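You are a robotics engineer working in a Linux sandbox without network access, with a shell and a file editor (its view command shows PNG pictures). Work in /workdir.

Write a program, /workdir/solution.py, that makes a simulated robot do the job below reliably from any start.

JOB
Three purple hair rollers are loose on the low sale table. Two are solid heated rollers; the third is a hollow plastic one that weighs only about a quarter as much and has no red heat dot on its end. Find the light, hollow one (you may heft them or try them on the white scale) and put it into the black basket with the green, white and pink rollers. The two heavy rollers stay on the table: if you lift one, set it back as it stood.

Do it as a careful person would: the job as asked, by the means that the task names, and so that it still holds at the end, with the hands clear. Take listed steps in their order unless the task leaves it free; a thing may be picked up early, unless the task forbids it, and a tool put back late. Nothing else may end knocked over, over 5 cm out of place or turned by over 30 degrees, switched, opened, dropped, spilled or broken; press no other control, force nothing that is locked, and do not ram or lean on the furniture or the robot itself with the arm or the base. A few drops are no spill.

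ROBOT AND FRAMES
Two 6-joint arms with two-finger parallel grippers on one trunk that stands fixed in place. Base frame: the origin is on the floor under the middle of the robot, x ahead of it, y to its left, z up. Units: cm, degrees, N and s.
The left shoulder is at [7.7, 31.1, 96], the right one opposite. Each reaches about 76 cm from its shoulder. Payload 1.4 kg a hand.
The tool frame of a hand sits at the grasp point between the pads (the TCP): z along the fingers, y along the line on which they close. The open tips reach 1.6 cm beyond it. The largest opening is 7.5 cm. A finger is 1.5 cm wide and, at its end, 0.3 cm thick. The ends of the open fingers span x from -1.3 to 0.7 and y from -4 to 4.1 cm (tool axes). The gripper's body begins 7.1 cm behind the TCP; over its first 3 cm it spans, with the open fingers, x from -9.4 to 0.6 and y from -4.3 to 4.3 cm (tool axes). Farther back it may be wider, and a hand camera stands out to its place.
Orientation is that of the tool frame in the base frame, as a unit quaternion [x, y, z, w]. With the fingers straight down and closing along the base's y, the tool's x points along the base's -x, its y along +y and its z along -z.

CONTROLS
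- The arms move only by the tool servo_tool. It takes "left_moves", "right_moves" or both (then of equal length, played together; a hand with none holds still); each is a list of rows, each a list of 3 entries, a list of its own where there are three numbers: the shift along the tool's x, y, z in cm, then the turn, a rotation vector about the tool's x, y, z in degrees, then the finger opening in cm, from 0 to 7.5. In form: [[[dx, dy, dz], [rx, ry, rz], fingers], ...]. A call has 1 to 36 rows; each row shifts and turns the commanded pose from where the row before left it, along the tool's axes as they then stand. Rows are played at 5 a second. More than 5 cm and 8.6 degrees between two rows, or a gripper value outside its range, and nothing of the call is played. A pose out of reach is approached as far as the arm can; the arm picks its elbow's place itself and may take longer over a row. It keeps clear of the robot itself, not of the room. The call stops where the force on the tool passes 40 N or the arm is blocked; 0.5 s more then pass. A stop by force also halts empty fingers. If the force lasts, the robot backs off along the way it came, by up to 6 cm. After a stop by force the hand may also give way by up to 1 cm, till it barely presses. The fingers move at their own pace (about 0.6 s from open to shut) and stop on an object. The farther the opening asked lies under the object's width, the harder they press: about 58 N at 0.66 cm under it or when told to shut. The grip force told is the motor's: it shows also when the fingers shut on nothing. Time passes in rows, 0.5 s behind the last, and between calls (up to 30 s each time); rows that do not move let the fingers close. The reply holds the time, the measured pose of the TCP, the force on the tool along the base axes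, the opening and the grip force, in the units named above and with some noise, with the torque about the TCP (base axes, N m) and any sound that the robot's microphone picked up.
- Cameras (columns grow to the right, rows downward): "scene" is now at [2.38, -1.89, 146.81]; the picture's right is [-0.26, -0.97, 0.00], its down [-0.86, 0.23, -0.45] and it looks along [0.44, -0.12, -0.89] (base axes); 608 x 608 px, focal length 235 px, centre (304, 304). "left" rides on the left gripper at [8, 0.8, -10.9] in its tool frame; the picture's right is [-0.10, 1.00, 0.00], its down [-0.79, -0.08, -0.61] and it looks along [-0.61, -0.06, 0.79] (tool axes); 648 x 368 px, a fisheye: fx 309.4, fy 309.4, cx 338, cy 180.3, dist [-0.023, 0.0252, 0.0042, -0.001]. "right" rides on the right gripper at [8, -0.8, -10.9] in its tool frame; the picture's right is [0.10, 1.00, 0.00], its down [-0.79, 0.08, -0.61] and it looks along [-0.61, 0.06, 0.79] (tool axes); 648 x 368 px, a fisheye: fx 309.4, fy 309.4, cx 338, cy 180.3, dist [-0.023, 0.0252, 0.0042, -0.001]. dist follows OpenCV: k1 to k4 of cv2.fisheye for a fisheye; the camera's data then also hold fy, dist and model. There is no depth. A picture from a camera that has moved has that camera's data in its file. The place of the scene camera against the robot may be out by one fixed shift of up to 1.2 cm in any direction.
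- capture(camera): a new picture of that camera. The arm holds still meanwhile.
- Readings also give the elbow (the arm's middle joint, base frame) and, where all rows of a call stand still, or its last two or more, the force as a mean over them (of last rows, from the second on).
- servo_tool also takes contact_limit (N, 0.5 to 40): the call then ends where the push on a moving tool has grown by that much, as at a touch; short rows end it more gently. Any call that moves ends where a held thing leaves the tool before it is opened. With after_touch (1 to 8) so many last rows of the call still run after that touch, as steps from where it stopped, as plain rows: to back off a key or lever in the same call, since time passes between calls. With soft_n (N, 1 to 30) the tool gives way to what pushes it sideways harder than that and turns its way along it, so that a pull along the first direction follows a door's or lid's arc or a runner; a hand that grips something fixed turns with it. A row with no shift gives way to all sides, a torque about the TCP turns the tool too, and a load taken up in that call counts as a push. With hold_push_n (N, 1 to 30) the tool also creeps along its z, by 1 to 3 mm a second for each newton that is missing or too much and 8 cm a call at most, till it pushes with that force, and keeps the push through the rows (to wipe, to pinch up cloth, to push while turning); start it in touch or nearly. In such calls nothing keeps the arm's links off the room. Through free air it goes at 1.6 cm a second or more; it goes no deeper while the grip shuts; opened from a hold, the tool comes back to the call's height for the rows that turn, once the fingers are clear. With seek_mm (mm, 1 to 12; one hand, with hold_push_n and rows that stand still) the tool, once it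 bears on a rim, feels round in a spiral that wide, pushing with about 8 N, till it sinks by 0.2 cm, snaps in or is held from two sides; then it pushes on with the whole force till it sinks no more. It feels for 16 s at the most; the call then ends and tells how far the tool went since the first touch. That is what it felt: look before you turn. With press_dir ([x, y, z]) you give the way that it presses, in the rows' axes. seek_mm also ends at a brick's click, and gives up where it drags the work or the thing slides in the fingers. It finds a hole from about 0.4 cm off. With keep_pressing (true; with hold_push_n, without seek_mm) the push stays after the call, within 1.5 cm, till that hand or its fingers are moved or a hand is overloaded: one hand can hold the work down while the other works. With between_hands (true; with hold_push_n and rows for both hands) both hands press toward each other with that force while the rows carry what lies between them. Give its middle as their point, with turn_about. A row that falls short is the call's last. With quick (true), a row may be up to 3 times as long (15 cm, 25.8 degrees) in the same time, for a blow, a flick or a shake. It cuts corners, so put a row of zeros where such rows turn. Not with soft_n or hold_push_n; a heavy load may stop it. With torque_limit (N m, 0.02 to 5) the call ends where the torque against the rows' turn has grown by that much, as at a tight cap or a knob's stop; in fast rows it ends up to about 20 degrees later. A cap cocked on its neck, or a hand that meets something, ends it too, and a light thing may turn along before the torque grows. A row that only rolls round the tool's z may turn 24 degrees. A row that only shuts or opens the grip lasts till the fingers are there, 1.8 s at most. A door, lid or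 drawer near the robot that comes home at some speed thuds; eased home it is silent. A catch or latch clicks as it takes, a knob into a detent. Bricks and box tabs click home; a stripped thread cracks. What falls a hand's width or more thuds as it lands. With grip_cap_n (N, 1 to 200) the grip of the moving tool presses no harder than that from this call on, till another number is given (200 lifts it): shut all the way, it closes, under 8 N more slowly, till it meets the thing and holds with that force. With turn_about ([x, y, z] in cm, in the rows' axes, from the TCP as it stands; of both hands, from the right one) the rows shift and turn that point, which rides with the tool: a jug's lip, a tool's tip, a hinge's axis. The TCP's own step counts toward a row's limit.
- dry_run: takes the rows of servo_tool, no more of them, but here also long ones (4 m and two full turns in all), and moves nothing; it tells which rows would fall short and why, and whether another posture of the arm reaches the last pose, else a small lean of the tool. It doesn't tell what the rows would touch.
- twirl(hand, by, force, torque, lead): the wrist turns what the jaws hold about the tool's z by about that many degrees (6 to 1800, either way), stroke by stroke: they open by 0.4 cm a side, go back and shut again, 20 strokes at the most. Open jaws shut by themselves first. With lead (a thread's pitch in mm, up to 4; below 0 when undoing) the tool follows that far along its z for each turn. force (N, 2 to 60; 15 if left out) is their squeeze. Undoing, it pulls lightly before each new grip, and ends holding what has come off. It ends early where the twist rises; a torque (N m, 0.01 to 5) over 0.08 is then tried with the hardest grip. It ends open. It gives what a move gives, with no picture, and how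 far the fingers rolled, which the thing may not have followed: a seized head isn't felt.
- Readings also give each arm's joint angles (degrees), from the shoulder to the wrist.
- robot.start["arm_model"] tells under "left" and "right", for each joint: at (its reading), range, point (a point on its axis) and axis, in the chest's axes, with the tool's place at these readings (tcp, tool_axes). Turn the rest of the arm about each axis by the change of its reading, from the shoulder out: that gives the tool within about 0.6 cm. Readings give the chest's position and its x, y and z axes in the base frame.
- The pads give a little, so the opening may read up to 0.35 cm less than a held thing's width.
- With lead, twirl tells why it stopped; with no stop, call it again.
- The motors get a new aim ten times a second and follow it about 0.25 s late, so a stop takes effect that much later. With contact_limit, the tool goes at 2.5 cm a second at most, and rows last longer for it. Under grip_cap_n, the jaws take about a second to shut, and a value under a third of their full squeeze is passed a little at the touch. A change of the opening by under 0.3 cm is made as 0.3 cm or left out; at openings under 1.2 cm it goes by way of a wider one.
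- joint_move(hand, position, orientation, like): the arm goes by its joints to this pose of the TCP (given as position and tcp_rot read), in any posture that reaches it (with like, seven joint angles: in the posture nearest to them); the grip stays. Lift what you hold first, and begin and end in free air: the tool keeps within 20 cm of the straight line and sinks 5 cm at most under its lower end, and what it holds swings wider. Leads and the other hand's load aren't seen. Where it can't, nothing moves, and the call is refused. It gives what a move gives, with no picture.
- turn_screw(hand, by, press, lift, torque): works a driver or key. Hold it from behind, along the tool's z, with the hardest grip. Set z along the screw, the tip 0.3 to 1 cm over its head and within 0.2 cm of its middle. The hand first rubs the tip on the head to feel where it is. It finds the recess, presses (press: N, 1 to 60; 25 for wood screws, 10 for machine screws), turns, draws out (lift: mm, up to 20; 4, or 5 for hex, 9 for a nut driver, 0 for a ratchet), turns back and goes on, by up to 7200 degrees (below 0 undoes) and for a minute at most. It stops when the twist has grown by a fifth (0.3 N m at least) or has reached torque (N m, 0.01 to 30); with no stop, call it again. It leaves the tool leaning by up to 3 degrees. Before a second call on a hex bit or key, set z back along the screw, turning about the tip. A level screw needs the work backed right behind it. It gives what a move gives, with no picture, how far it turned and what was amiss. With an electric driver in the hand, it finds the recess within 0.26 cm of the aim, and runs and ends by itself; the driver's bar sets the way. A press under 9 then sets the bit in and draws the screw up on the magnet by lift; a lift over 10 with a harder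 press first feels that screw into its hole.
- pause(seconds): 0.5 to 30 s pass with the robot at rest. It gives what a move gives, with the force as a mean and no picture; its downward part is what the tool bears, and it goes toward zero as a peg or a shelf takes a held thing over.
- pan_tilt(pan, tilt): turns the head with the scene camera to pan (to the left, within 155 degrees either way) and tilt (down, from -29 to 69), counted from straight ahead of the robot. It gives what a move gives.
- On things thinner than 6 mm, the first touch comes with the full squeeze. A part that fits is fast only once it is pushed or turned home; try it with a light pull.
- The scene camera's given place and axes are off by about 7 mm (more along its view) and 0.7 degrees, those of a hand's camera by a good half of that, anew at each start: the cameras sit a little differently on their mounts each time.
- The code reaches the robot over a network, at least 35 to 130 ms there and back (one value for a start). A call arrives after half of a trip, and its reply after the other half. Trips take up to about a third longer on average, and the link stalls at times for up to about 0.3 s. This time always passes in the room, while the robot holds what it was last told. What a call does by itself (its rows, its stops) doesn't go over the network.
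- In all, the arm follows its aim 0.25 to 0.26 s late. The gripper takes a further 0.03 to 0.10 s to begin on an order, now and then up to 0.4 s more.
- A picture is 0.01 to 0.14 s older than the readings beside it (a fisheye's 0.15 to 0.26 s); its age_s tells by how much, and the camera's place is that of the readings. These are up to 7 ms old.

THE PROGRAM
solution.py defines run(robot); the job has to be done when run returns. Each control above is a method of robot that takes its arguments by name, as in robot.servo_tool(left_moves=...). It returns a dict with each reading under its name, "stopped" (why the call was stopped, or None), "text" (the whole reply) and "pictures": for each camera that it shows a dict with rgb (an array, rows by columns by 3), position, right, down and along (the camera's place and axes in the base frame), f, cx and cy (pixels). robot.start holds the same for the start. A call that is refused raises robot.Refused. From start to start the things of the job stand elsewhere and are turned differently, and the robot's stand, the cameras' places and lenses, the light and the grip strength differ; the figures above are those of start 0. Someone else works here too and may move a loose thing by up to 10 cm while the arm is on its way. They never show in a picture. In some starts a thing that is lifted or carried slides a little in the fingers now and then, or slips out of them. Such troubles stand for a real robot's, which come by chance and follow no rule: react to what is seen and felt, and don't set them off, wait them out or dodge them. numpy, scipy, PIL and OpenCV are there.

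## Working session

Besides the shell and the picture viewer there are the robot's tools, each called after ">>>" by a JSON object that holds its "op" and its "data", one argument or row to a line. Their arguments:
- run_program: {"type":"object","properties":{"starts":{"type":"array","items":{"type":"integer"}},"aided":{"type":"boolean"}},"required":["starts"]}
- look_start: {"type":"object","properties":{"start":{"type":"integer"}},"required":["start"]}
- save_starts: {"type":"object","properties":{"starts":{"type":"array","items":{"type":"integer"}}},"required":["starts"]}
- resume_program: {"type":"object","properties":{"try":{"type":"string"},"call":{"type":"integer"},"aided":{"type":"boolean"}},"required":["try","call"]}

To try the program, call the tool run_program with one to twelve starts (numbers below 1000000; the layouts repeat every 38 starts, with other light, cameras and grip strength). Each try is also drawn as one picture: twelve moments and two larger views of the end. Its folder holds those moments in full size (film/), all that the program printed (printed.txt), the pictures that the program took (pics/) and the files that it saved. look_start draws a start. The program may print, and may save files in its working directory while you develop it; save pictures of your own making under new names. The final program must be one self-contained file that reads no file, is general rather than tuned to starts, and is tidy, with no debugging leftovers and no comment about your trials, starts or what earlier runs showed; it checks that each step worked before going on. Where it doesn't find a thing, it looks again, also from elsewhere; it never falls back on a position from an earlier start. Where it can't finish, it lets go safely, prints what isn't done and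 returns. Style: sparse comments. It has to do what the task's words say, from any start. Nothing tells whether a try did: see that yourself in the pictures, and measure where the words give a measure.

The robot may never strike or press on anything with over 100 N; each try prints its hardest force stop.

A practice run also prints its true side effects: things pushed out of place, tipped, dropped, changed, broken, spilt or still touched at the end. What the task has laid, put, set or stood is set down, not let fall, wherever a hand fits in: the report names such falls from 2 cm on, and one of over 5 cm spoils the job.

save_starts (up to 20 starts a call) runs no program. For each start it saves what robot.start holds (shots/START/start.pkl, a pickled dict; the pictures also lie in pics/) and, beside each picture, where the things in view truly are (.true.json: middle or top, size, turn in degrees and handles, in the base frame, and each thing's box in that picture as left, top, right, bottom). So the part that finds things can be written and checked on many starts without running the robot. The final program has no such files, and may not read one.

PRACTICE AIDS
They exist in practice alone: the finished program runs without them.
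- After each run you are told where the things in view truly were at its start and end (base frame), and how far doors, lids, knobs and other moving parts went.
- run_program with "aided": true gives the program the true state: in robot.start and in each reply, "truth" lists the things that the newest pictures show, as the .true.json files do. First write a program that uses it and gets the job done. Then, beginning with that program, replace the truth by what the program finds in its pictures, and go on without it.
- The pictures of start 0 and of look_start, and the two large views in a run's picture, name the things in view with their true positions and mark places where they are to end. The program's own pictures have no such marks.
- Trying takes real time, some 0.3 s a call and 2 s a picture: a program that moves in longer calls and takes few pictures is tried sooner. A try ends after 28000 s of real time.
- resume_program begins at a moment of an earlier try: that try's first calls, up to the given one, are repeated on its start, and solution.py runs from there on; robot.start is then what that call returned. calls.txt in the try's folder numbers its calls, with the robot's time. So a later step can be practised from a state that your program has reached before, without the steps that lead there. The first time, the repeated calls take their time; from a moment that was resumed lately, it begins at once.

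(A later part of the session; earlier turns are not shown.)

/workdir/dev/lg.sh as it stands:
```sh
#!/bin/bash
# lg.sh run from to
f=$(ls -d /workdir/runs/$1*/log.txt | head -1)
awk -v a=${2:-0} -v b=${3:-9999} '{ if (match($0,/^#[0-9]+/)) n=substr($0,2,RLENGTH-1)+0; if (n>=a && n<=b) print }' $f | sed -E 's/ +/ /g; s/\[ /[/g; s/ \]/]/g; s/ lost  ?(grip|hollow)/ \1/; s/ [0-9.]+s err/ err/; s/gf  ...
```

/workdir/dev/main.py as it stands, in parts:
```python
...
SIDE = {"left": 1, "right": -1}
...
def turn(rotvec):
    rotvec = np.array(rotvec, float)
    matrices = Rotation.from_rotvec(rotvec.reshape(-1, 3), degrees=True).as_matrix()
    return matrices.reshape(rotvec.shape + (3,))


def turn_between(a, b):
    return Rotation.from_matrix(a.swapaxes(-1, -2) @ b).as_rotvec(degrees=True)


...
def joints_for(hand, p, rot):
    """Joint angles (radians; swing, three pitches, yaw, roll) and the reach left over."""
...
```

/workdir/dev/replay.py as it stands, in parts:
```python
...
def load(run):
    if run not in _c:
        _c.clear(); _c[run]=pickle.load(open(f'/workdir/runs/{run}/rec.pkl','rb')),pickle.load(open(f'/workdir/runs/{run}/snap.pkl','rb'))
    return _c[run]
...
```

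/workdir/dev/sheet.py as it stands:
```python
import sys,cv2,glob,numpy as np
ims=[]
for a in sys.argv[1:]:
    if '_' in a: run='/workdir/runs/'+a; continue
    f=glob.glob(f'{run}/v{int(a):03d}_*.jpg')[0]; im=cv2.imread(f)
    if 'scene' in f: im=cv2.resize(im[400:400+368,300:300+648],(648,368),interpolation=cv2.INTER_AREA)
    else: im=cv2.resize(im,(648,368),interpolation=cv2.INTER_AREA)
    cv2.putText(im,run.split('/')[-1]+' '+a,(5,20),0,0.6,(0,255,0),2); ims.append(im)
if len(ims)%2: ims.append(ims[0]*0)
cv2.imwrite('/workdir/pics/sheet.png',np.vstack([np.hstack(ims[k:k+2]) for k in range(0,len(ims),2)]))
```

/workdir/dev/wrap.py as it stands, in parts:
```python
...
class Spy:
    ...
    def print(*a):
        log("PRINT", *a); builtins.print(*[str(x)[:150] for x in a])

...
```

View /workdir/pics/sheet.png

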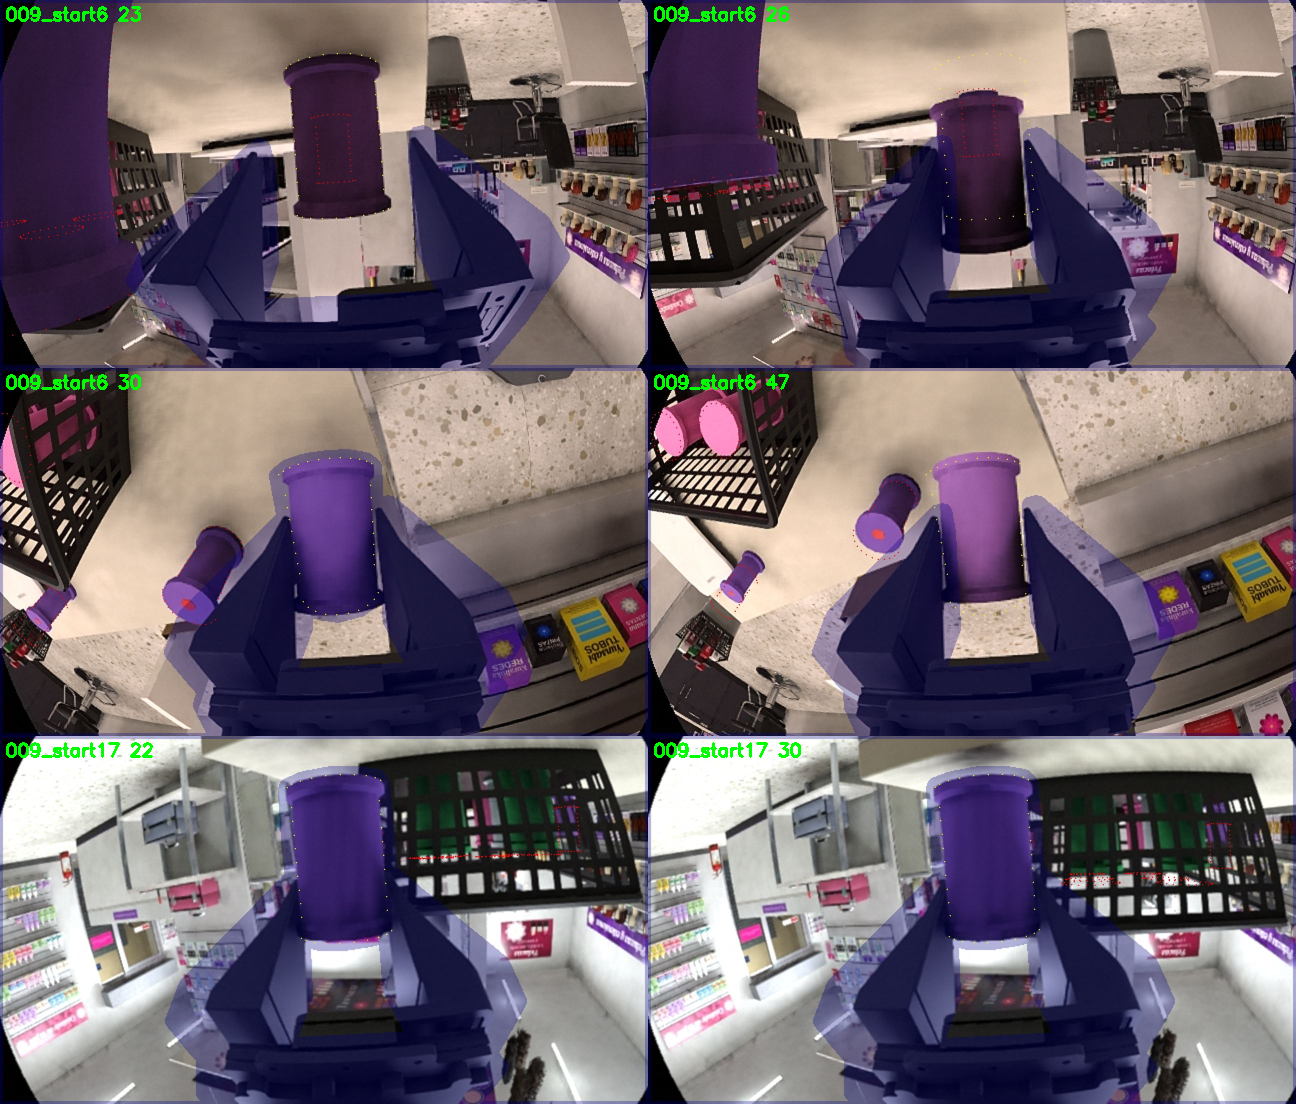

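```bash
cd /workdir/dev; cat rows3.py; cat replay.py; cat > cmdlag.py <<'E'
import sys, pickle, glob, numpy as np
from main import *
np.set_printoptions(suppress=True, precision=2, linewidth=200)
def series(run):
    rec = pickle.load(open(glob.glob(f'/workdir/runs/{run}/rec.pkl')[0],'rb'))
    st = rec[0][2]
    rd = lambda r,h: (np.array(r[h+'_position'],float), Rotation.from_quat(r[h+'_tcp_rot']).as_matrix())
    cmd = {h: rd(st,h) for h in SIDE}
    for n,(name,kw,r) in enumerate(rec):
        if name=='servo_tool':
            h = 'left' if 'left_moves' in kw else 'right'
            p,R = cmd[h]
            for s,t,f in kw[h+'_moves']:
                p = p + R@np.array(s,float); R = R@turn(t)
            cmd[h]=(p,R)
            if r['stopped']: cmd[h]=rd(r,h)
            yield n,h,kw,r,cmd[h],rd(r,h)
        elif name=='capture' and 'left_position' in r:
            for h in SIDE:
                yield n,h,None,r,cmd[h],rd(r,h)
if __name__=='__main__':
    a,b=int(sys.argv[2]),int(sys.argv[3])
    for n,h,kw,r,c,m in series(sys.argv[1]):
        if a<=n<=b and kw:
            jc,jm=joints_for(h,*c)[0],joints_for(h,*m)[0]
            print(n,h,len(kw[h+'_moves']),'meas-cmd',m[0]-c[0],'j',np.degrees(jm-jc),'F',r[h+'_ft_force'], r[h+'_opening'])
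E
python cmdlag.py 009_start6 1 35; echo; python cmdlag.py 009_start23 1 20; echo;  python cmdlag.py 008_start0 1 60
```

```text
import sys,glob,pickle,numpy as np, main as M
from scipy.spatial.transform import Rotation as R
np.set_printoptions(suppress=True,precision=2,linewidth=200,sign=' ',floatmode='fixed')
J=lambda h,p,Q:np.degrees(M.joints_for(h,p,Q)[0])
for run in sorted(glob.glob('/workdir/runs/'+sys.argv[1])):
    rec=pickle.load(open(run+'/rec.pkl','rb'))
    st=rec[0][2]
    cmd={h:(np.array(st[h+'_position']),R.from_quat(st[h+'_tcp_rot']).as_matrix()) for h in('left','right')}
    D={h:[[[],[]] for _ in range(6)] for h in cmd}
    for n,(name,kw,r) in enumerate(rec):
        if name!='servo_tool': continue
        h='left' if 'left_moves' in kw else 'right'
        p,Q=cmd[h]; qs=[J(h,p,Q)]
        for s,t,o in kw[h+'_moves']:
            p=p+Q@s; Q=Q@R.from_rotvec(t,degrees=True).as_matrix(); qs.append(J(h,p,Q))
        cmd[h]=p,Q
        if r['stopped'] or 'out of reach' in r['text']: break
        m=J(h,np.array(r[h+'_position']),R.from_quat(r[h+'_tcp_rot']).as_matrix())
        e=m-qs[-1]; qs=np.array(qs)
        if abs(e).max()>3: break
        if len(qs)<6: continue
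        for j in range(6):
            d=np.diff(qs[-6:-1,j])
            if (d>0).all() and d.sum()>1.5: D[h][j][0].append(e[j])
            if (d<0).all() and d.sum()<-1.5: D[h][j][1].append(e[j])
    f=lambda a:'%5.2f/%.2f'%(np.mean(a),np.std(a)) if a else '    -     '
    for h in D: print(run[-8:],h[0],' | '.join(f(a)+' '+f(b) for a,b in D[h]))
import glob,pickle,numpy as np,copy,main as M
np.set_printoptions(suppress=True,precision=2,linewidth=200)
_c={}
def load(run):
    if run not in _c:
        _c.clear(); _c[run]=pickle.load(open(f'/workdir/runs/{run}/rec.pkl','rb')),pickle.load(open(f'/workdir/runs/{run}/snap.pkl','rb'))
    return _c[run]
def get(run,n):
    rec,snap=load(run)
    d,cam,frame,clear=snap[n]
    w=M.World(); w.__dict__.update(copy.deepcopy(d))
    v=M.View(cam,rec[n][2]['pictures'][cam],frame)
    v.clear=np.unpackbits(clear)[:v.clear.size].reshape(v.clear.shape).astype(np.float32)
    return w,v
1 left 18 meas-cmd [-0.02 -0.03 -0.14] j [-0.31  0.26  0.08 -0.06  0.51 -0.65] F [2.2, -1.3, 1.0] 7.5
2 right 18 meas-cmd [-0.14  0.14 -0.17] j [ 0.5  -0.42  0.77 -0.42 -0.67  0.59] F [-1.7, 2.7, -2.1] 7.5
5 left 5 meas-cmd [-0.02 -0.01 -0.08] j [-0.18 -0.11  0.29 -0.31  0.37 -0.57] F [-1.2, -1.1, 0.1] 7.5
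6 right 7 meas-cmd [-0.2   0.05 -0.17] j [-0.16 -0.19  0.54 -0.02  0.23 -0.04] F [-2.7, 0.6, -2.2] 7.5
9 left 5 meas-cmd [ 0.1   0.01 -0.17] j [ 0.14  0.52 -0.08 -0.07 -0.08 -0.03] F [1.8, 1.1, 2.1] 7.5
10 right 6 meas-cmd [-0.09  0.07 -0.07] j [ 0.25 -0.63  0.75 -0.55 -0.32  0.14] F [-0.8, 1.7, -1.8] 7.5
14 left 2 meas-cmd [ 0.1   0.01 -0.17] j [ 0.14  0.52 -0.08 -0.07 -0.08 -0.03] F [2.7, -0.6, 1.4] 7.5
15 left 25 meas-cmd [-0.19  0.29  0.32] j [ 0.23 -0.87  0.72  0.36 -0.15  0.28] F [-5.6, 2.4, 1.6] 7.5
18 left 13 meas-cmd [0.25 0.11 0.62] j [ 0.24 -0.57  0.33 -0.64 -0.45  0.24] F [-7.8, 2.1, 1.3] 7.5
20 left 8 meas-cmd [ 0.14 -0.18  0.73] j [-0.19 -1.16  1.36 -1.17  0.42 -0.43] F [-8.6, 1.5, 1.3] 7.5
22 left 6 meas-cmd [ 0.13 -0.13  0.7 ] j [-0.14 -1.44  1.79 -0.97  0.3  -0.18] F [-7.5, 2.4, 2.2] 7.5
24 left 2 meas-cmd [-0.27  0.   -0.51] j [-0.1  -0.29  1.41 -0.55  0.26 -0.19] F [3.0, -0.9, -0.6] 4.19
25 left 8 meas-cmd [-0.44  0.12 -1.6 ] j [ 0.04  1.39 -0.21  0.29 -0.1  -0.02] F [3.3, -1.5, -2.4] 4.19
27 left 36 meas-cmd [-0.17  0.17 -0.82] j [ 0.01  0.95 -0.1   0.09  0.29  0.43] F [2.5, -0.9, -1.6] 4.15
28 left 15 meas-cmd [ 0.19 -0.    0.46] j [-0.04 -0.57 -0.02  0.09  0.33 -0.14] F [0.6, -0.8, 1.1] 4.15
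31 left 7 meas-cmd [ 0.08 -0.12  0.86] j [-0.17 -1.28  0.5   0.27  0.22 -0.32] F [-5.3, -0.1, 3.0] 4.15
33 left 7 meas-cmd [ 0.24 -0.32  2.58] j [ 0.09 -2.85 -0.09  2.1  -1.15  0.19] F [-8.8, 2.3, 7.9] 4.15
34 left 7 meas-cmd [-0.   -0.04 -0.2 ] j [ 0.35  0.1   0.61 -0.95 -1.25  0.35] F [3.8, -0.3, 0.5] 4.15
35 left 15 meas-cmd [-0.32  0.25 -1.04] j [ 0.2   0.42  1.54 -1.01 -0.16  0.26] F [-4.8, 2.2, -1.4] 4.15

1 left 14 meas-cmd [0.06 0.1  0.04] j [ 0.03  0.13 -0.21  0.03  0.32 -0.23] F [3.4, -0.5, 1.2] 7.49
2 right 14 meas-cmd [ 0.21 -0.04 -0.01] j [ 0.21  0.48 -0.39 -0.09 -0.49  0.32] F [3.1, 1.0, 1.0] 7.49
6 left 2 meas-cmd [0.06 0.1  0.04] j [ 0.03  0.13 -0.21  0.03  0.32 -0.23] F [3.0, -0.3, 1.7] 7.49
7 left 28 meas-cmd [-0.17  0.32  0.28] j [ 0.29 -0.91  0.96  0.14 -0.41  0.41] F [-4.5, 2.1, 1.8] 7.49
10 left 11 meas-cmd [-0.04 -0.32  0.69] j [-0.17 -0.91  0.95 -0.92 -0.47  0.38] F [-12.8, 3.8, 3.5] 7.49
12 left 9 meas-cmd [ 0.17 -0.24  0.88] j [-0.21 -0.77  0.2  -0.24  0.47 -0.52] F [-10.7, 3.9, 3.6] 7.49
14 left 6 meas-cmd [ 0.12 -0.29  0.95] j [-0.11 -1.91  2.54 -1.6  -0.24 -0.34] F [-8.1, 2.9, 2.4] 7.49
16 left 2 meas-cmd [ 0.06 -0.1   0.2 ] j [-0.05 -0.32  0.52 -0.6   0.03 -0.15] F [-2.6, 0.9, 0.0] 4.34
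17 left 8 meas-cmd [-0.45  0.2  -1.57] j [ 0.07  1.03  0.05  0.72 -0.1  -0.2 ] F [9.4, -2.9, -3.6] 4.34
19 left 14 meas-cmd [-0.14  0.33 -1.38] j [ 0.21  0.94  0.22  0.09  0.04 -0.16] F [4.3, -2.4, -3.2] 4.34

1 left 17 meas-cmd [-0.33  0.21 -0.1 ] j [ 0.1  -0.35  0.52  0.3   0.34 -0.33] F [-3.0, 1.9, -3.0] 7.5
2 right 17 meas-cmd [-0.19  0.09 -0.12] j [ 0.34 -0.53  0.75 -0.34 -0.55  0.48] F [-2.7, 2.2, -1.9] 7.5
6 left 2 meas-cmd [-0.33  0.21 -0.1 ] j [ 0.1  -0.35  0.52  0.3   0.34 -0.33] F [-2.5, 0.7, -2.7] 7.5
7 left 22 meas-cmd [-0.2   0.2   0.36] j [ 0.17 -0.67  0.06  1.07 -0.23  0.43] F [-5.5, 2.2, 0.3] 7.5
10 left 12 meas-cmd [-0.11  0.32  0.44] j [ 0.38 -0.89  0.58  0.44 -0.51  0.33] F [-6.3, 2.0, 1.5] 7.5
12 left 8 meas-cmd [0.19 0.13 0.71] j [ 0.27 -1.02  0.82 -0.65 -0.38 -0.13] F [-7.1, 1.6, 2.5] 7.5
14 left 6 meas-cmd [ 0.21 -0.04  0.76] j [-0.08 -1.05  0.82 -0.74  0.39  0.07] F [-7.3, 3.1, 2.0] 7.5
16 left 2 meas-cmd [ 0.18 -0.04  0.75] j [-0.08 -0.85  0.2   0.08  0.35  0.02] F [-2.0, 1.0, 0.8] 4.3
17 left 8 meas-cmd [-0.01  0.04 -0.87] j [-0.02  1.32 -0.88  0.21  0.21  0.05] F [7.0, -2.3, -3.3] 4.3
19 left 34 meas-cmd [-0.2   0.11  0.3 ] j [-0.28 -0.63  0.41  0.37  0.66  0.32] F [-3.0, 2.8, 1.8] 4.3
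22 left 6 meas-cmd [-0.22  0.13  0.32] j [-0.25 -0.75  0.6   0.27  0.56  0.43] F [-3.5, 2.8, 2.5] 4.3
24 left 5 meas-cmd [-0.12  0.03  0.46] j [-0.18 -0.81  0.35  0.44  0.3   0.36] F [-3.0, 2.3, 2.2] 4.3
26 left 2 meas-cmd [-0.18 -0.06  0.47] j [-0.31 -0.8   0.29  0.54  0.38  0.24] F [-0.3, 0.7, -0.2] 5.8
27 left 13 meas-cmd [ 0.15  0.07 -0.66] j [ 0.28  1.08 -0.59  0.1  -0.28 -0.47] F [2.2, -1.1, -1.7] 5.8
28 left 22 meas-cmd [-0.05 -0.12 -0.5 ] j [-0.39  0.39  0.77 -0.62  0.27 -0.45] F [0.0, -0.4, -2.1] 5.8
32 right 2 meas-cmd [-0.19  0.09 -0.11] j [ 0.34 -0.52  0.73 -0.32 -0.55  0.48] F [-2.5, 3.2, -2.1] 7.5
33 right 27 meas-cmd [ 0.06 -0.2   0.32] j [-0.33 -0.94  0.96 -0.73  0.42 -0.5 ] F [-3.6, -4.8, 0.1] 7.5
36 right 9 meas-cmd [0.08 0.24 0.59] j [ 0.34 -0.53 -0.29  0.34 -0.61  0.16] F [-1.4, -0.3, 1.2] 7.5
38 right 8 meas-cmd [-0.21  0.08  0.41] j [ 0.37 -0.72  0.39  0.34 -0.53  0.42] F [-4.1, -3.3, 2.4] 7.5
40 right 6 meas-cmd [-0.13  0.18  0.46] j [ 0.15 -0.72  0.21  0.36  0.27  0.23] F [-4.0, -1.4, 1.6] 7.5
42 right 2 meas-cmd [-0.01  0.24  0.48] j [ 0.12 -0.6  -0.03  0.26  0.32  0.04] F [-2.0, -0.7, 1.7] 4.19
43 right 8 meas-cmd [ 0.05 -0.08 -0.86] j [-0.29  1.15 -0.21 -0.49  0.55  0.25] F [3.5, 2.7, -1.9] 4.14
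45 right 25 meas-cmd [0.1  0.23 0.99] j [ 0.31 -0.98  0.1  -0.14 -0.49 -0.2 ] F [-0.1, 1.2, 2.1] 4.14
48 right 6 meas-cmd [-0.09  0.2   0.4 ] j [ 0.3  -0.6   0.38 -0.02 -0.44  0.5 ] F [-7.0, -2.1, -0.5] 4.14
50 right 9 meas-cmd [-0.13  0.2   0.44] j [ 0.39 -0.6   0.27  0.24 -0.69  0.27] F [-8.0, -2.8, 1.3] 4.14
52 right 8 meas-cmd [0.1  0.3  0.71] j [ 0.31 -0.43 -0.56  0.45 -0.27 -0.14] F [-4.0, -0.9, 1.0] 4.14
54 right 6 meas-cmd [0.21 0.37 0.88] j [ 0.25 -1.04  0.41 -0.39 -0.08  0.39] F [1.4, 0.6, 1.4] 4.14
56 right 2 meas-cmd [0.12 0.23 0.54] j [ 0.15 -0.48 -0.11  0.09 -0.03  0.37] F [-6.6, -2.3, 1.2] 5.84
57 right 12 meas-cmd [-0.1  -0.18 -1.23] j [-0.28  1.55 -0.7   0.3   0.56  0.13] F [4.1, 1.6, -2.9] 5.84
58 right 29 meas-cmd [-0.02  0.09 -0.35] j [ 0.2   0.33  0.48 -0.24 -0.1   0.19] F [0.7, 1.8, -2.0] 5.84
```

```bash
cd /workdir; W=190 dev/lg.sh 009_start9 0 45 | grep -v "^#[0-9]* t="; python - <<'E'
import pickle
rec=pickle.load(open('/workdir/runs/009_start9/rec.pkl','rb'))
for n in (3,7): print(rec[n][0], list(rec[n][2].keys()))
print(rec[3][2]['text'][:600]); print(rec[7][2]['text'][:900])
E
```

```text
> survey
< dot_contrast 0.0s -0.006
< dot_contrast 0.0s 0.115
< dot_contrast 0.0s 0.062
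#3 see scene err [0.1 -0.09 0.46 -0.19 -0.26 0.29] hollow [74.48 16.07 73.2] off [0.58 0.07 0.] tilt 0 basket off [0.53 0.19 0.53]
#4 see left err [0.02 0.08 -0.04 -3.57 -0.31 -2.59] hollow [74.63 16.01 73.2] off [0.73 0.01 0.] tilt 0 basket off [0.5 0.06 0.34]
#5 see right err [-0.13 -0.07 0.06 0.67 1.28 2.09] hollow [74.39 15.91 73.2] off [0.49 -0.09 0.] tilt 0 basket off [0.3 -0.03 0.26]
< plan 3.9s left cost 2.78 grip [2.31 0. 1.39 59. 0.] heading -20 op 5.800000000000001
> pick
< route 0.0s [69.08 17.86 82.5]
#8 see scene err [0.38 0.04 0.45 -0.24 -0.33 0.54] hollow [74.4 15.89 73.2] off [0.5 -0.11 0.] tilt 0 basket off [0.26 0. 0.25]
#9 see left err [-0.45 -0.1 -0.21 -2.34 -0.75 -3.21] hollow [74.42 15.95 73.2] off [0.52 -0.05 0.] tilt 0 basket off [0.29 0.03 0.33] fit hollow 20/25 |
#11 see left err [-0.36 -0.1 -0.29 -2.16 -0.82 -3.08] hollow [74.43 15.96 73.2] off [0.53 -0.04 0.] tilt 0 basket off [0.3 0. 0.32] fit hollow 30/30 |
#13 see left err [-0.35 -0.15 -0.27 -2.34 -0.8 -2.95] hollow [74.41 15.99 73.2] off [0.51 -0.01 0.] tilt 0 basket off [0.3 0.01 0.32] fit hollow 36/38 |
#15 see left err [-0.33 -0.13 -0.28 -2.3 -0.76 -2.88] hollow [74.42 16. 73.2] off [0.52 -0. 0.] tilt 0 basket off [0.3 0.01 0.32] fit hollow 32/38 |
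> put left fit grip 27/28 | fit grip 26/27 |
< measure_grip 0.0s True [2.37 -0.12 1.42 59.44 -0.27]
< place 0.8s [1.97 0.37 -66.22 0.14 0.] cost 1.04
< route 0.1s [74.39 16.09 80.] [74.39 16.09 85.] [74.39 16.09 90.] [61.48 -6.15 90.] [61.48 -6.15 85.21]
#20 see scene err [0.5 0.1 0.65 -0.19 -0.42 0.52] grip [2.37 -0.12 1.42 59.44 -0.27] hollow [61.55 -6.39 82.93] off [0.25 0.11 0.23] tilt 5 basket off [0.29 -0.01 0.01] fit grip 24/27 | fit 
< measure_grip 0.0s True [2.4 -0.12 1.32 59.03 -0.52]
#21 see left err [-0.26 -0.21 0.1 -2.82 0.33 -1.45] grip [2.4 -0.12 1.32 59.03 -0.52] hollow [61.61 -6.55 82.71] off [0.31 -0.05 0.01] tilt 5 basket off [0.36 0.03 -0.02]
< place 0.3s [2.04 0.47 -66.68 0. 0.] cost 1.00
#23 see left err [-0.31 -0.34 0.18 -3.14 0.57 -1.27] grip [2.4 -0.12 1.32 59.03 -0.52] hollow [61.35 -6.31 80.64] off [0.45 -0.01 0.04] tilt 5 basket off [0.43 0.05 -0.06]
#25 see left err [-0.41 -0.59 0.35 -1.74 0.53 -1.01] grip [2.4 -0.12 1.32 59.03 -0.52] hollow [61.62 -6.35 77.28] off [0.32 -0.35 0.08] tilt 4 basket off [0.43 0.05 -0.06]
#27 see left err [-0.11 -1.42 0.5 -0.99 0.54 -0.36] grip [2.4 -0.12 1.32 59.03 -0.52] hollow [60.81 -6.65 74.34] off [-0.69 -0.95 -0.36] tilt 2 basket off [0.43 0.05 -0.06]
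#29 see left err [0.18 -2.38 0.49 -1.75 0.15 -0.57] grip [2.4 -0.12 1.32 59.03 -0.52] hollow [60.49 -6.32 73.11] off [-1.41 -0.92 -0.59] tilt 1 basket off [0.43 0.05 -0.06]
#31 see left err [-0.15 -1.25 0.05 0.9 -0.2 0.23] grip [2.4 -0.12 1.32 59.03 -0.52] hollow [62.53 -5.36 75.78] off [-0.37 -0.26 -0.02] tilt 2 basket off [0.43 0.05 -0.06]
#33 see left err [0.51 -1.88 0.81 -0.24 -0.39 -0.35] grip [2.4 -0.12 1.32 59.03 -0.52] hollow [61.19 -6.84 73.84] off [-1.01 -1.14 -0.96] tilt 1 basket off [0.43 0.05 -0.06]
#35 see left err [0.97 -2.09 0.93 0.08 -0.52 -0.49] grip [2.4 -0.12 1.32 59.03 -0.52] hollow [61.46 -5.95 73.14] off [-1.14 -0.85 -1.46] tilt 0 basket off [0.43 0.05 -0.06]
#37 see left err [1.01 -3.06 0.53 -0.72 -0.39 0.3] grip [2.4 -0.12 1.32 59.03 -0.52] hollow [60.35 -6.14 75.23] off [-2.15 -0.94 -1.17] tilt 1 basket off [0.43 0.05 -0.06]
#39 see left err [1.92 -3.06 1.44 -2.13 -0.83 0.46] grip [2.4 -0.12 1.32 59.03 -0.52] hollow [61.87 -6.58 73.85] off [-2.73 -2.08 -2.15] tilt 2 basket off [0.43 0.05 -0.06]
#41 see left err [2.85 -1.58 1.51 -1.84 0.73 1.] grip [2.4 -0.12 1.32 59.03 -0.52] hollow [62.28 -5.3 72.8] off [-2.32 -1.7 -2.6] tilt 2 basket off [0.33 0.05 -0.06]
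PRINT Trying again: the hand does not get to its aim
> back_off
> survey
#43 see scene err [0.49 0.1 0.89 -0.14 -0.44 0.61] grip [2.4 -0.12 1.32 59.03 -0.52] hollow [62.44 -4.95 82.74] off [-0.86 -0.45 -3.16] tilt 5 basket off [0.42 0.06 -0.2]
> put left fit grip 27/27 | fit grip 27/27 |
< measure_grip 0.0s True [2.49 -0.09 1.28 59.79 -0.47]
< place 0.8s [2.1 0.42 -66.47 0. 1.13] cost 1.04
capture ['stopped', 'text', 'taken', 'truth', 'pictures']
servo_tool ['stopped', 'text', 'time_s', 'left_position', 'left_tcp_rot', 'left_ft_force', 'left_torque', 'left_opening', 'left_gripper_force', 'left_joint angles', 'left_elbow', 'right_position', 'right_tcp_rot', 'right_ft_force', 'right_torque', 'right_opening', 'right_gripper_force', 'right_joint angles', 'right_elbow', "left joints allow a turn about the tool's z of", 'chest position', 'chest axes', 'head pan, tilt', 'truth', 'pictures']
taken
time_s: 20.9
left_position: [69.21, 17.63, 82.09]
left_tcp_rot: [0.183, 0.854, -0.102, 0.475]
left_ft_force: [0.2, 1.9, 1.2]
left_torque: [0.05, 0.1, -0.1]
left_opening: 5.7
left_gripper_force: 0.1
left_joint angles: [8.2, 57.6, 0.0, 73.3, -8.2, 76.4, -8.6]
left_elbow: [30.1, 26.51, 110.09]
right_position: [31.84, -31.7, 100.17]
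right_tcp_rot: [-0.325, 0.937, 0.039, 0.126]
right_ft_force: [2.4, 0.8, 1.4]
right_torque: [-0.01, -0.02, -0.03]
right_opening: 7.5
right_gripper_force: 0.0
right_joint angles: [-3.6, -6.3, 0.0, 104.7, 69.9, 80.3, -40.9]
right_elbow: [5.1, -29.89, 122.21]
left joints allow a turn about the tool's z of: [110.0, -120.0]
chest position: [0.01, 0.0, 96.01]
chest axes: [[1.0, 0.0, 0.0], [0.0, 1.0, 0.0], [0.0, 0.0, 1.0]]
head pan, tilt: [-1.2, 55.6]
```

```bash
cd /workdir; W=190 dev/lg.sh 009_start8 0 60 | grep -v "^#[0-9]* t="
```

```text
> survey
< dot_contrast 0.0s -0.002
< dot_contrast 0.0s 0.062
< dot_contrast 0.0s 0.135
#3 see scene err [-0. -0.19 -0.19 -0.19 0. 0.01] hollow [66.67 4.96 73.2] off [-1.03 2.86 0.] tilt 0 basket off [-0.8 2.82 0.99]
#4 see left err [0.96 0.1 0.12 2.8 5.15 -4.9] hollow [67.54 3.31 73.2] off [-0.16 1.21 0.] tilt 0 basket off [0.07 1.2 0.92]
#5 see right err [-0.14 0.03 -0.01 -0.62 1.52 -0.44] hollow [67.39 3.15 73.2] off [-0.31 1.05 0.] tilt 0 basket off [-0.12 1.04 0.81]
< plan 4.4s left cost 2.42 grip [1.24 0. 0.84 56. 0.] heading -61 op 7.5
> pick
< route 0.0s [64.22 8.79 82.5]
#8 see scene err [0.69 -1. 0.27 -0.1 0.48 0.22] hollow [67.36 3.12 73.2] off [-0.34 1.02 0.] tilt 0 basket off [-0.17 1. 0.79]
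#9 see left err [2.28 -0.31 0.09 1.21 5.45 -6.44] hollow [67.34 3.12 73.2] off [-0.36 1.02 0.] tilt 0 basket off [-0.16 1.01 0.67] fit hollow 31/31 |
#11 see left err [2.96 -0.26 -0.35 1.84 4.34 -7.32] hollow [67.23 3.02 73.2] off [6.13 -3.48 0.] tilt 0 basket off [-0.31 0.9 0.63] fit hollow 0/40 |
PRINT Trying again: not where it was: hollow
> back_off
> survey
< route 0.0s [30.97 22.74 100.]
#14 see scene err [0.64 -1.01 0.13 -0.2 0.56 0.38] lost basket off [-0.37 0.89 0.6]
#14 see scene err [0.68 -1.13 0.09 -0.29 0.54 0.4] hollow [60.55 7.41 73.2] off [-0.55 0.91 0.] tilt 0 basket off [-0.4 0.89 0.58]
#15 see left err [2.15 -0.48 -0.28 2.56 4.79 -4.11] hollow [60.46 7.52 73.2] off [-0.64 1.02 0.] tilt 0 basket off [-0.51 0.9 0.49]
#16 see right err [-0.09 0.02 0.03 -1.02 1.72 -0.25] hollow [60.43 7.5 73.2] off [-0.67 1. 0.] tilt 0 basket off [-0.56 0.88 0.45]
< plan 4.7s right cost 1.69 grip [1.46 0. 1.51 44. 0.] heading 18 op 7.5
> pick
< route 0.0s [55.66 5.97 82.5]
#19 see scene err [0.6 -1.06 -0.03 -0.36 0.61 0.48] hollow [60.41 7.49 73.2] off [-0.69 0.99 0.] tilt 0 basket off [-0.54 0.9 0.42]
#20 see right err [0.68 -0.34 -0.03 1.29 2.32 -0.52] hollow [60.51 7.48 73.2] off [-0.59 0.98 0.] tilt 0 basket off [-0.44 0.94 0.55] fit hollow 19/19 |
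< dot_contrast 0.0s 0.001
#22 see right err [0.72 -0.05 0.05 1.68 2.42 -0.36] hollow [60.55 7.39 73.2] off [-0.55 0.89 0.] tilt 0 basket off [-0.41 0.88 0.46] fit hollow 16/16 |
#24 see right err [0.78 -0.01 0.05 1.78 2.37 -0.42] hollow [60.55 7.36 73.2] off [-0.55 0.86 0.] tilt 0 basket off [-0.4 0.87 0.45] fit hollow 13/13 |
#26 see right err [0.8 -0.01 0.05 1.7 2.21 -0.29] hollow [60.56 7.36 73.2] off [-0.54 0.86 0.] tilt 0 basket off [-0.4 0.87 0.45] fit hollow 12/12 |
> put right fit grip 1/8 | fit grip 13/15 |
< measure_grip 0.0s True [1.15 0.47 1.4 43.78 0.27]
< place 0.7s [2.61 0.99 16.73 0.82 1.23] cost 1.28
< route 0.1s [60.27 7.27 78.] [60.27 7.27 83.] [60.27 7.27 88.] [67.61 -14.75 88.] [67.61 -14.75 84.97]
#31 see scene err [0.57 -1.22 -0.14 -0.41 0.62 0.51] grip [1.15 0.47 1.4 43.78 0.27] hollow [68. -14.23 83.51] off [-0.5 0.37 -0.09] tilt 6 basket off [-0.41 0.95 0.51] fit grip 24/32 | fit 
< measure_grip 0.0s True [1.08 0.51 1.45 45.34 -0.03]
#32 see right err [0.84 0.43 0.14 1.56 2.42 0.5] grip [1.08 0.51 1.45 45.34 -0.03] hollow [68.01 -13.7 83.47] off [-0.49 0.9 -0.13] tilt 6 basket off [-0.42 0.84 0.66]
< place 0.3s [2.6 0.8 12.86 0.4 0.19] cost 1.23
#34 see right err [0.75 0.32 0.05 1.36 2.84 0.23] grip [1.08 0.51 1.45 45.34 -0.03] hollow [67.75 -14.27 81.33] off [-0.45 1.03 -0.07] tilt 5 basket off [-0.41 0.86 0.4]
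#36 see right err [1.52 0.2 -0.54 1.68 2.97 0.19] grip [1.08 0.51 1.45 45.34 -0.03] hollow [66.97 -14.7 77.33] off [-1.33 0.7 -0.27] tilt 4 basket off [-0.41 0.86 0.4]
#38 see right err [1.17 0.03 -0.48 0.99 2.37 -0.2] grip [1.08 0.51 1.45 45.34 -0.03] hollow [68.16 -14.35 75.23] off [-1.04 0.55 0.03] tilt 3 basket off [-0.41 0.86 0.4]
#40 see right err [1.93 0.17 -0.65 0.3 1.85 -0.88] grip [1.08 0.51 1.45 45.34 -0.03] hollow [67.2 -14.43 73.53] off [-1.7 0.57 -0.47] tilt 1 basket off [-0.41 0.86 0.4]
#42 see right err [1.62 0.77 -1.19 0.34 2.63 -0.4] grip [1.08 0.51 1.45 45.34 -0.03] hollow [67.42 -13.8 76.28] off [-1.98 1.1 0.28] tilt 1 basket off [-0.41 0.86 0.4]
#44 see right err [1.12 1.05 -0.59 -0.2 2.39 -1.21] grip [1.08 0.51 1.45 45.34 -0.03] hollow [68.27 -14.07 74.68] off [-1.23 1.23 0.08] tilt 2 basket off [-0.41 0.86 0.4]
#46 see right err [0.86 0.97 0.03 1.06 2.58 -0.28] grip [1.08 0.51 1.45 45.34 -0.03] hollow [68.7 -14.23 73.72] off [-0.5 1.37 0.02] tilt 2 basket off [-0.41 0.86 0.4]
#48 see right err [0.84 0.41 -0.4 0.96 1.63 -0.51] grip [1.08 0.51 1.45 45.34 -0.03] hollow [67.78 -14.91 76.62] off [-0.72 0.79 0.32] tilt 3 basket off [-0.41 0.86 0.4]
#50 see right err [0.4 0.31 0.34 0.64 1.67 -0.47] grip [1.08 0.51 1.45 45.34 -0.03] hollow [68.83 -14.14 74.9] off [0.03 1.16 0.] tilt 2 basket off [-0.41 0.86 0.4]
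#52 see right err [1.19 0.1 -0.82 -0.38 2.45 -2.66] grip [1.08 0.51 1.45 45.34 -0.03] hollow [66.59 -14.85 74.14] off [-1.31 0.55 0.24] tilt 1 basket off [-0.41 0.86 0.4]
PRINT Trying again: the hand does not get to its aim
> back_off
> survey
#54 see scene err [0.54 -1.37 -0.33 -0.52 0.68 0.55] grip [1.08 0.51 1.45 45.34 -0.03] hollow [66.66 -14.92 83.31] off [-1.24 0.28 0.31] tilt 6 basket off [-0.45 0.89 0.43]
> put right fit grip 23/32 | fit grip 22/31 |
< measure_grip 0.0s True [1.05 0.5 1.46 45.78 -0.05]
< place 0.6s [2.67 0.34 10.22 0. 0.] cost 1.26
#57 see right err [0.92 0.01 -0.18 -0.25 2.49 -0.63] grip [1.05 0.5 1.46 45.79 -0.05] hollow [69.13 -14.08 81.12] off [-0.57 0.72 0.02] tilt 6 basket off [-0.48 0.94 0.95]
#59 see right err [0.89 0.06 -0.18 -0.27 2.94 -1.45] grip [1.05 0.5 1.46 45.79 -0.05] hollow [68.15 -14.17 77.03] off [-0.55 0.73 0.33] tilt 5 basket off [-0.48 0.94 0.95]
```

```bash
cd /workdir/dev; cat > t13.py <<'E'
import pickle,glob,numpy as np
from main import *
np.set_printoptions(suppress=True,precision=2,linewidth=200)
D=[]
for run in sorted(glob.glob('/workdir/runs/009*')):
    rec=pickle.load(open(run+'/rec.pkl','rb')); snap=pickle.load(open(run+'/snap.pkl','rb'))
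    last=rec[0][2]
    for n,(name,kw,r) in enumerate(rec):
        if 'left_position' in r: last=r
        if n in snap and snap[n][1]!='scene':
            h=snap[n][1]; p,R=snap[n][2]
            D.append((np.linalg.norm(p-last[h+'_position']),np.linalg.norm(turn_between(R,Rotation.from_quat(last[h+'_tcp_rot']).as_matrix()))))
D=np.array(D); print(len(D)); print(np.percentile(D,[50,90,99,100],axis=0))
E
python t13.py; grep -h "dot_contrast" ../runs/00[89]*/log.txt | awk '{print $4}' | sort -n | tr '\n' ' '
```

```text
337
[[0.04 0.11]
 [0.06 0.18]
 [0.13 0.24]
 [0.26 0.37]]
-0.009 -0.006 -0.006 -0.005 -0.005 -0.004 -0.003 -0.003 -0.003 -0.002 -0.000 0.001 0.001 0.001 0.003 0.003 0.003 0.004 0.019 0.026 0.062 0.062 0.063 0.065 0.077 0.081 0.089 0.092 0.103 0.110 0.113 0.115 0.125 0.127 0.135 0.161 0.179 0.196 0.220 0.252 
```

```bash
cd /workdir; W=190 dev/lg.sh 009_start6 100 135 | grep -v "^#[0-9]* t=" | tail -42; ls runs/009_start6 | grep -E "v1[2-3]" | tr '\n' ' '
```

```text
< route 0.0s [51.5 3.99 82.5]
#102 see scene err [0.33 -1.41 -1.56 0.02 -0.62 -0.37] hollow [58.34 6.51 72.1] off [-0.06 0.11 0.] tilt 90 basket off [-0.01 0.05 0.97]
#103 see right err [1.32 -1.02 1.03 0.78 4.2 -0.71] hollow [58.28 6.62 72.1] off [-0.12 0.22 0.] tilt 90 basket off [0.01 0.09 1.23] fit hollow 26/38 |
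#105 see right err [1.4 -0.75 1. 1.02 4.27 -0.99] hollow [58.33 6.6 72.1] off [-0.07 0.2 0.] tilt 90 basket off [0.01 0.07 1.16] fit hollow 24/38 |
#107 see right err [1.41 -0.72 0.99 1.26 4.39 -1.01] hollow [58.34 6.59 72.1] off [-0.06 0.19 0.] tilt 90 basket off [0.01 0.07 1.16] fit hollow 22/38 |
#109 see right err [1.47 -0.7 0.97 1.15 4.27 -0.87] hollow [58.34 6.59 72.1] off [-0.06 0.19 0.] tilt 90 basket off [0.01 0.07 1.15] fit hollow 8/26 |
PRINT Trying again: not where it was: hollow
> back_off
> survey
< route 0.0s [29.23 -41.68 100.]
#112 see scene err [0.4 -1.49 -1.56 0. -0.68 -0.46] lost basket off [-0.04 0.08 1.1]
#112 see scene err [0.41 -1.51 -1.56 -0.01 -0.69 -0.46] hollow [58.35 6.53 72.1] off [-0.05 0.13 0.] tilt 90 basket off [-0.04 0.08 1.09]
#113 see left err [-0.04 0.3 -0.36 -2.73 0.8 3.74] hollow [58.3 6.52 72.1] off [-0.1 0.12 0.] tilt 90 basket off [-0.05 0.07 1.07]
#114 see right err [0.56 0.07 0.57 -3.07 2.57 0.35] hollow [58.27 6.52 72.1] off [-0.13 0.12 0.] tilt 90 basket off [-0.05 0.02 1.26]
< plan 3.4s right cost 4.85 grip [0.45 0. 0.4 48. 90.] heading 21 op 7.5
> pick
< route 0.0s [51.45 3.96 82.5]
#117 see scene err [0.51 -1.6 -1.55 -0.04 -0.75 -0.54] hollow [58.27 6.53 72.1] off [-0.13 0.13 0.] tilt 90 basket off [-0.02 0.07 1.27]
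#118 see right err [1.37 -1.3 1.07 -0.36 4.09 -1.14] hollow [58.24 6.58 72.1] off [-0.16 0.18 0.] tilt 90 basket off [0. 0.07 1.53] fit hollow 26/38 |
#120 see right err [1.45 -0.9 0.95 0.87 4.07 -1.22] hollow [58.25 6.58 72.1] off [-0.15 0.18 0.] tilt 90 basket off [0. 0.06 1.51] fit hollow 24/38 |
#122 see right err [1.47 -0.72 0.96 1.16 4.29 -1.47] hollow [58.3 6.58 72.1] off [-0.1 0.18 0.] tilt 90 basket off [0. 0.05 1.49] fit hollow 22/38 |
#124 see right err [1.53 -0.71 0.9 1.06 4.14 -1.36] hollow [58.31 6.58 72.1] off [-0.09 0.18 0.] tilt 90 basket off [0. 0.05 1.48] fit hollow 11/28 |
PRINT Trying again: not where it was: hollow
> back_off
> survey
< route 0.0s [29.23 -41.68 100.]
#127 see scene err [0.56 -1.65 -1.55 -0.05 -0.79 -0.6] lost basket off [-0.03 0.1 1.32]
#127 see scene err [0.57 -1.67 -1.56 -0.06 -0.79 -0.6] hollow [58.3 6.55 72.1] off [-0.1 0.15 0.] tilt 90 basket off [-0.03 0.1 1.3]
#128 see left err [-0. 0.16 -0.38 -2.8 0.79 3.56] hollow [58.25 6.54 72.1] off [-0.15 0.14 0.] tilt 90 basket off [-0.04 0.1 1.29]
#129 see right err [0.6 0.02 0.6 -3.01 2.56 0.19] hollow [58.22 6.53 72.1] off [-0.18 0.13 0.] tilt 90 basket off [-0.04 0.03 1.42]
< plan 2.9s right cost 4.65 grip [0.45 0. 0.4 48. 90.] heading 21 op 7.5
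> pick
< route 0.0s [51.41 3.95 82.5]
#132 see scene err [0.66 -1.73 -1.55 -0.07 -0.85 -0.66] hollow [58.22 6.54 72.1] off [-0.18 0.14 0.] tilt 90 basket off [0. 0.1 1.37]
#133 see right err [1.39 -1.15 0.97 0.5 4.02 -0.84] hollow [58.17 6.6 72.1] off [-0.23 0.2 0.] tilt 90 basket off [0.02 0.1 1.59] fit hollow 28/38 |
#135 see right err [1.5 -0.77 0.93 0.82 4.09 -1.18] hollow [58.23 6.59 72.1] off [-0.17 0.19 0.] tilt 90 basket off [0.01 0.08 1.54] fit hollow 25/38 |
v120_right.jpg v122_right.jpg v124_right.jpg v127_scene.jpg v128_left.jpg v129_right.jpg v132_scene.jpg v133_right.jpg v135_right.jpg v137_right.jpg v139_right.jpg 
```

```bash
cd /workdir; python dev/sheet.py 009_start6 105 109 009_start8 26 28
```

```text
Traceback (most recent call last):
  File "/workdir/dev/sheet.py", line 5, in <module>
    f=glob.glob(f'{run}/v{int(a):03d}_*.jpg')[0]; im=cv2.imread(f)
      ~~~~~~~~~~~~~~~~~~~~~~~~~~~~~~~~~~~~~~~^^^
IndexError: list index out of range
```

View /workdir/pics/sheet.png

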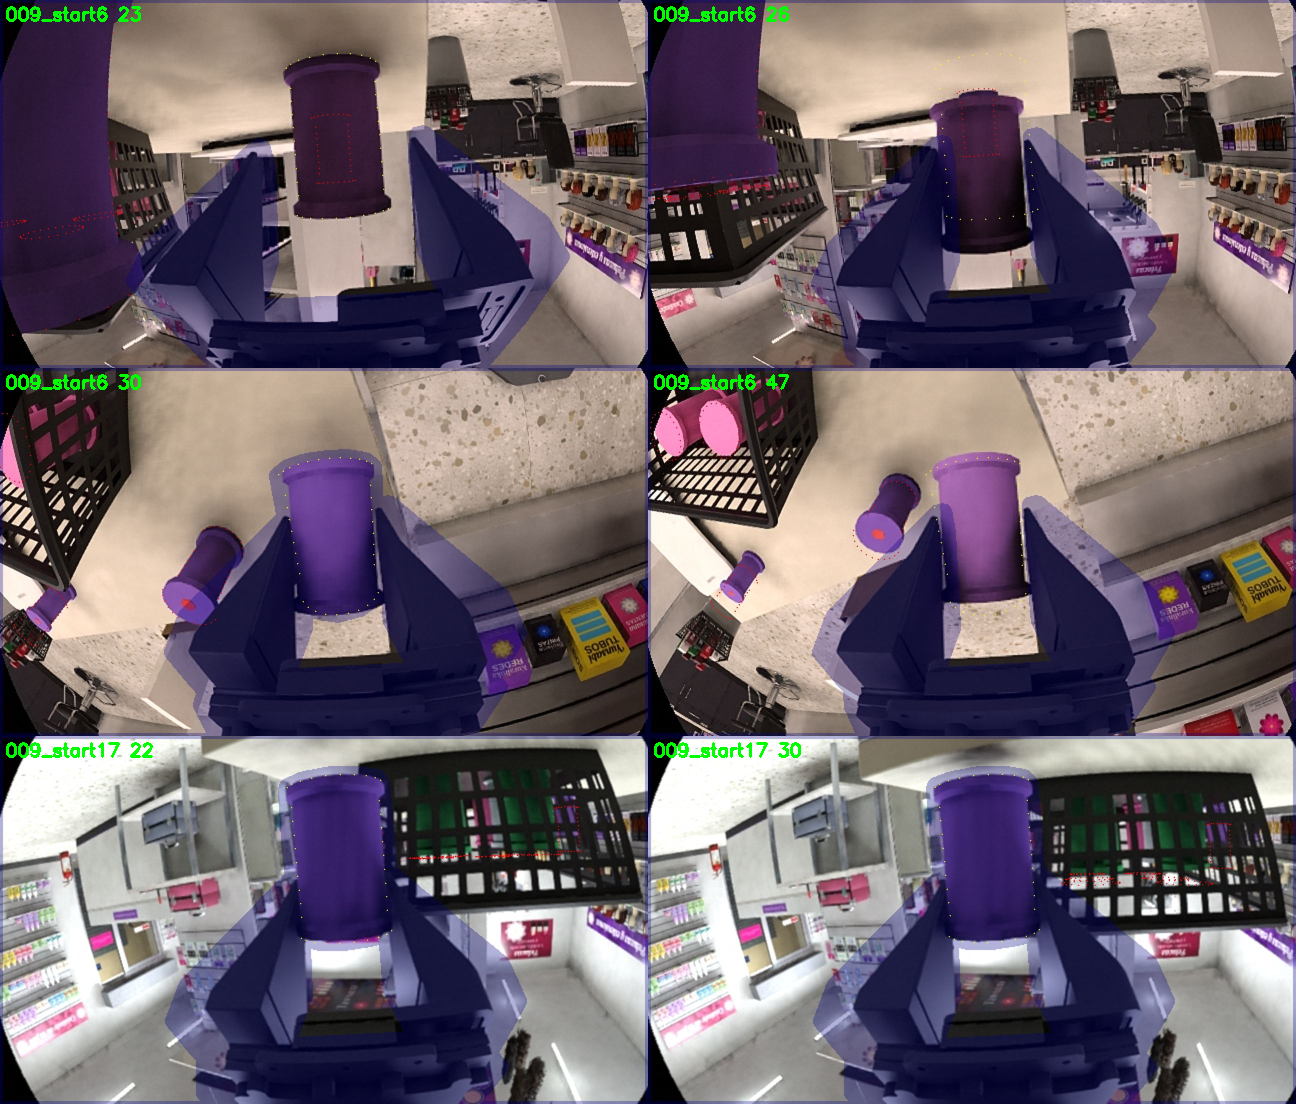

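```bash
cd /workdir; ls runs/009_start8 | grep -E "v0[23]" | tr '\n' ' '; python dev/sheet.py 009_start6 105 109 009_start8 26 29
```

```text
v020_right.jpg v022_right.jpg v024_right.jpg v026_right.jpg v031_scene.jpg v032_right.jpg v034_right.jpg v036_right.jpg v038_right.jpg Traceback (most recent call last):
  File "/workdir/dev/sheet.py", line 5, in <module>
    f=glob.glob(f'{run}/v{int(a):03d}_*.jpg')[0]; im=cv2.imread(f)
      ~~~~~~~~~~~~~~~~~~~~~~~~~~~~~~~~~~~~~~~^^^
IndexError: list index out of range
```

```bash
cd /workdir; python dev/sheet.py 009_start6 105 109 009_start8 26 32
```

```text
(no output)
```

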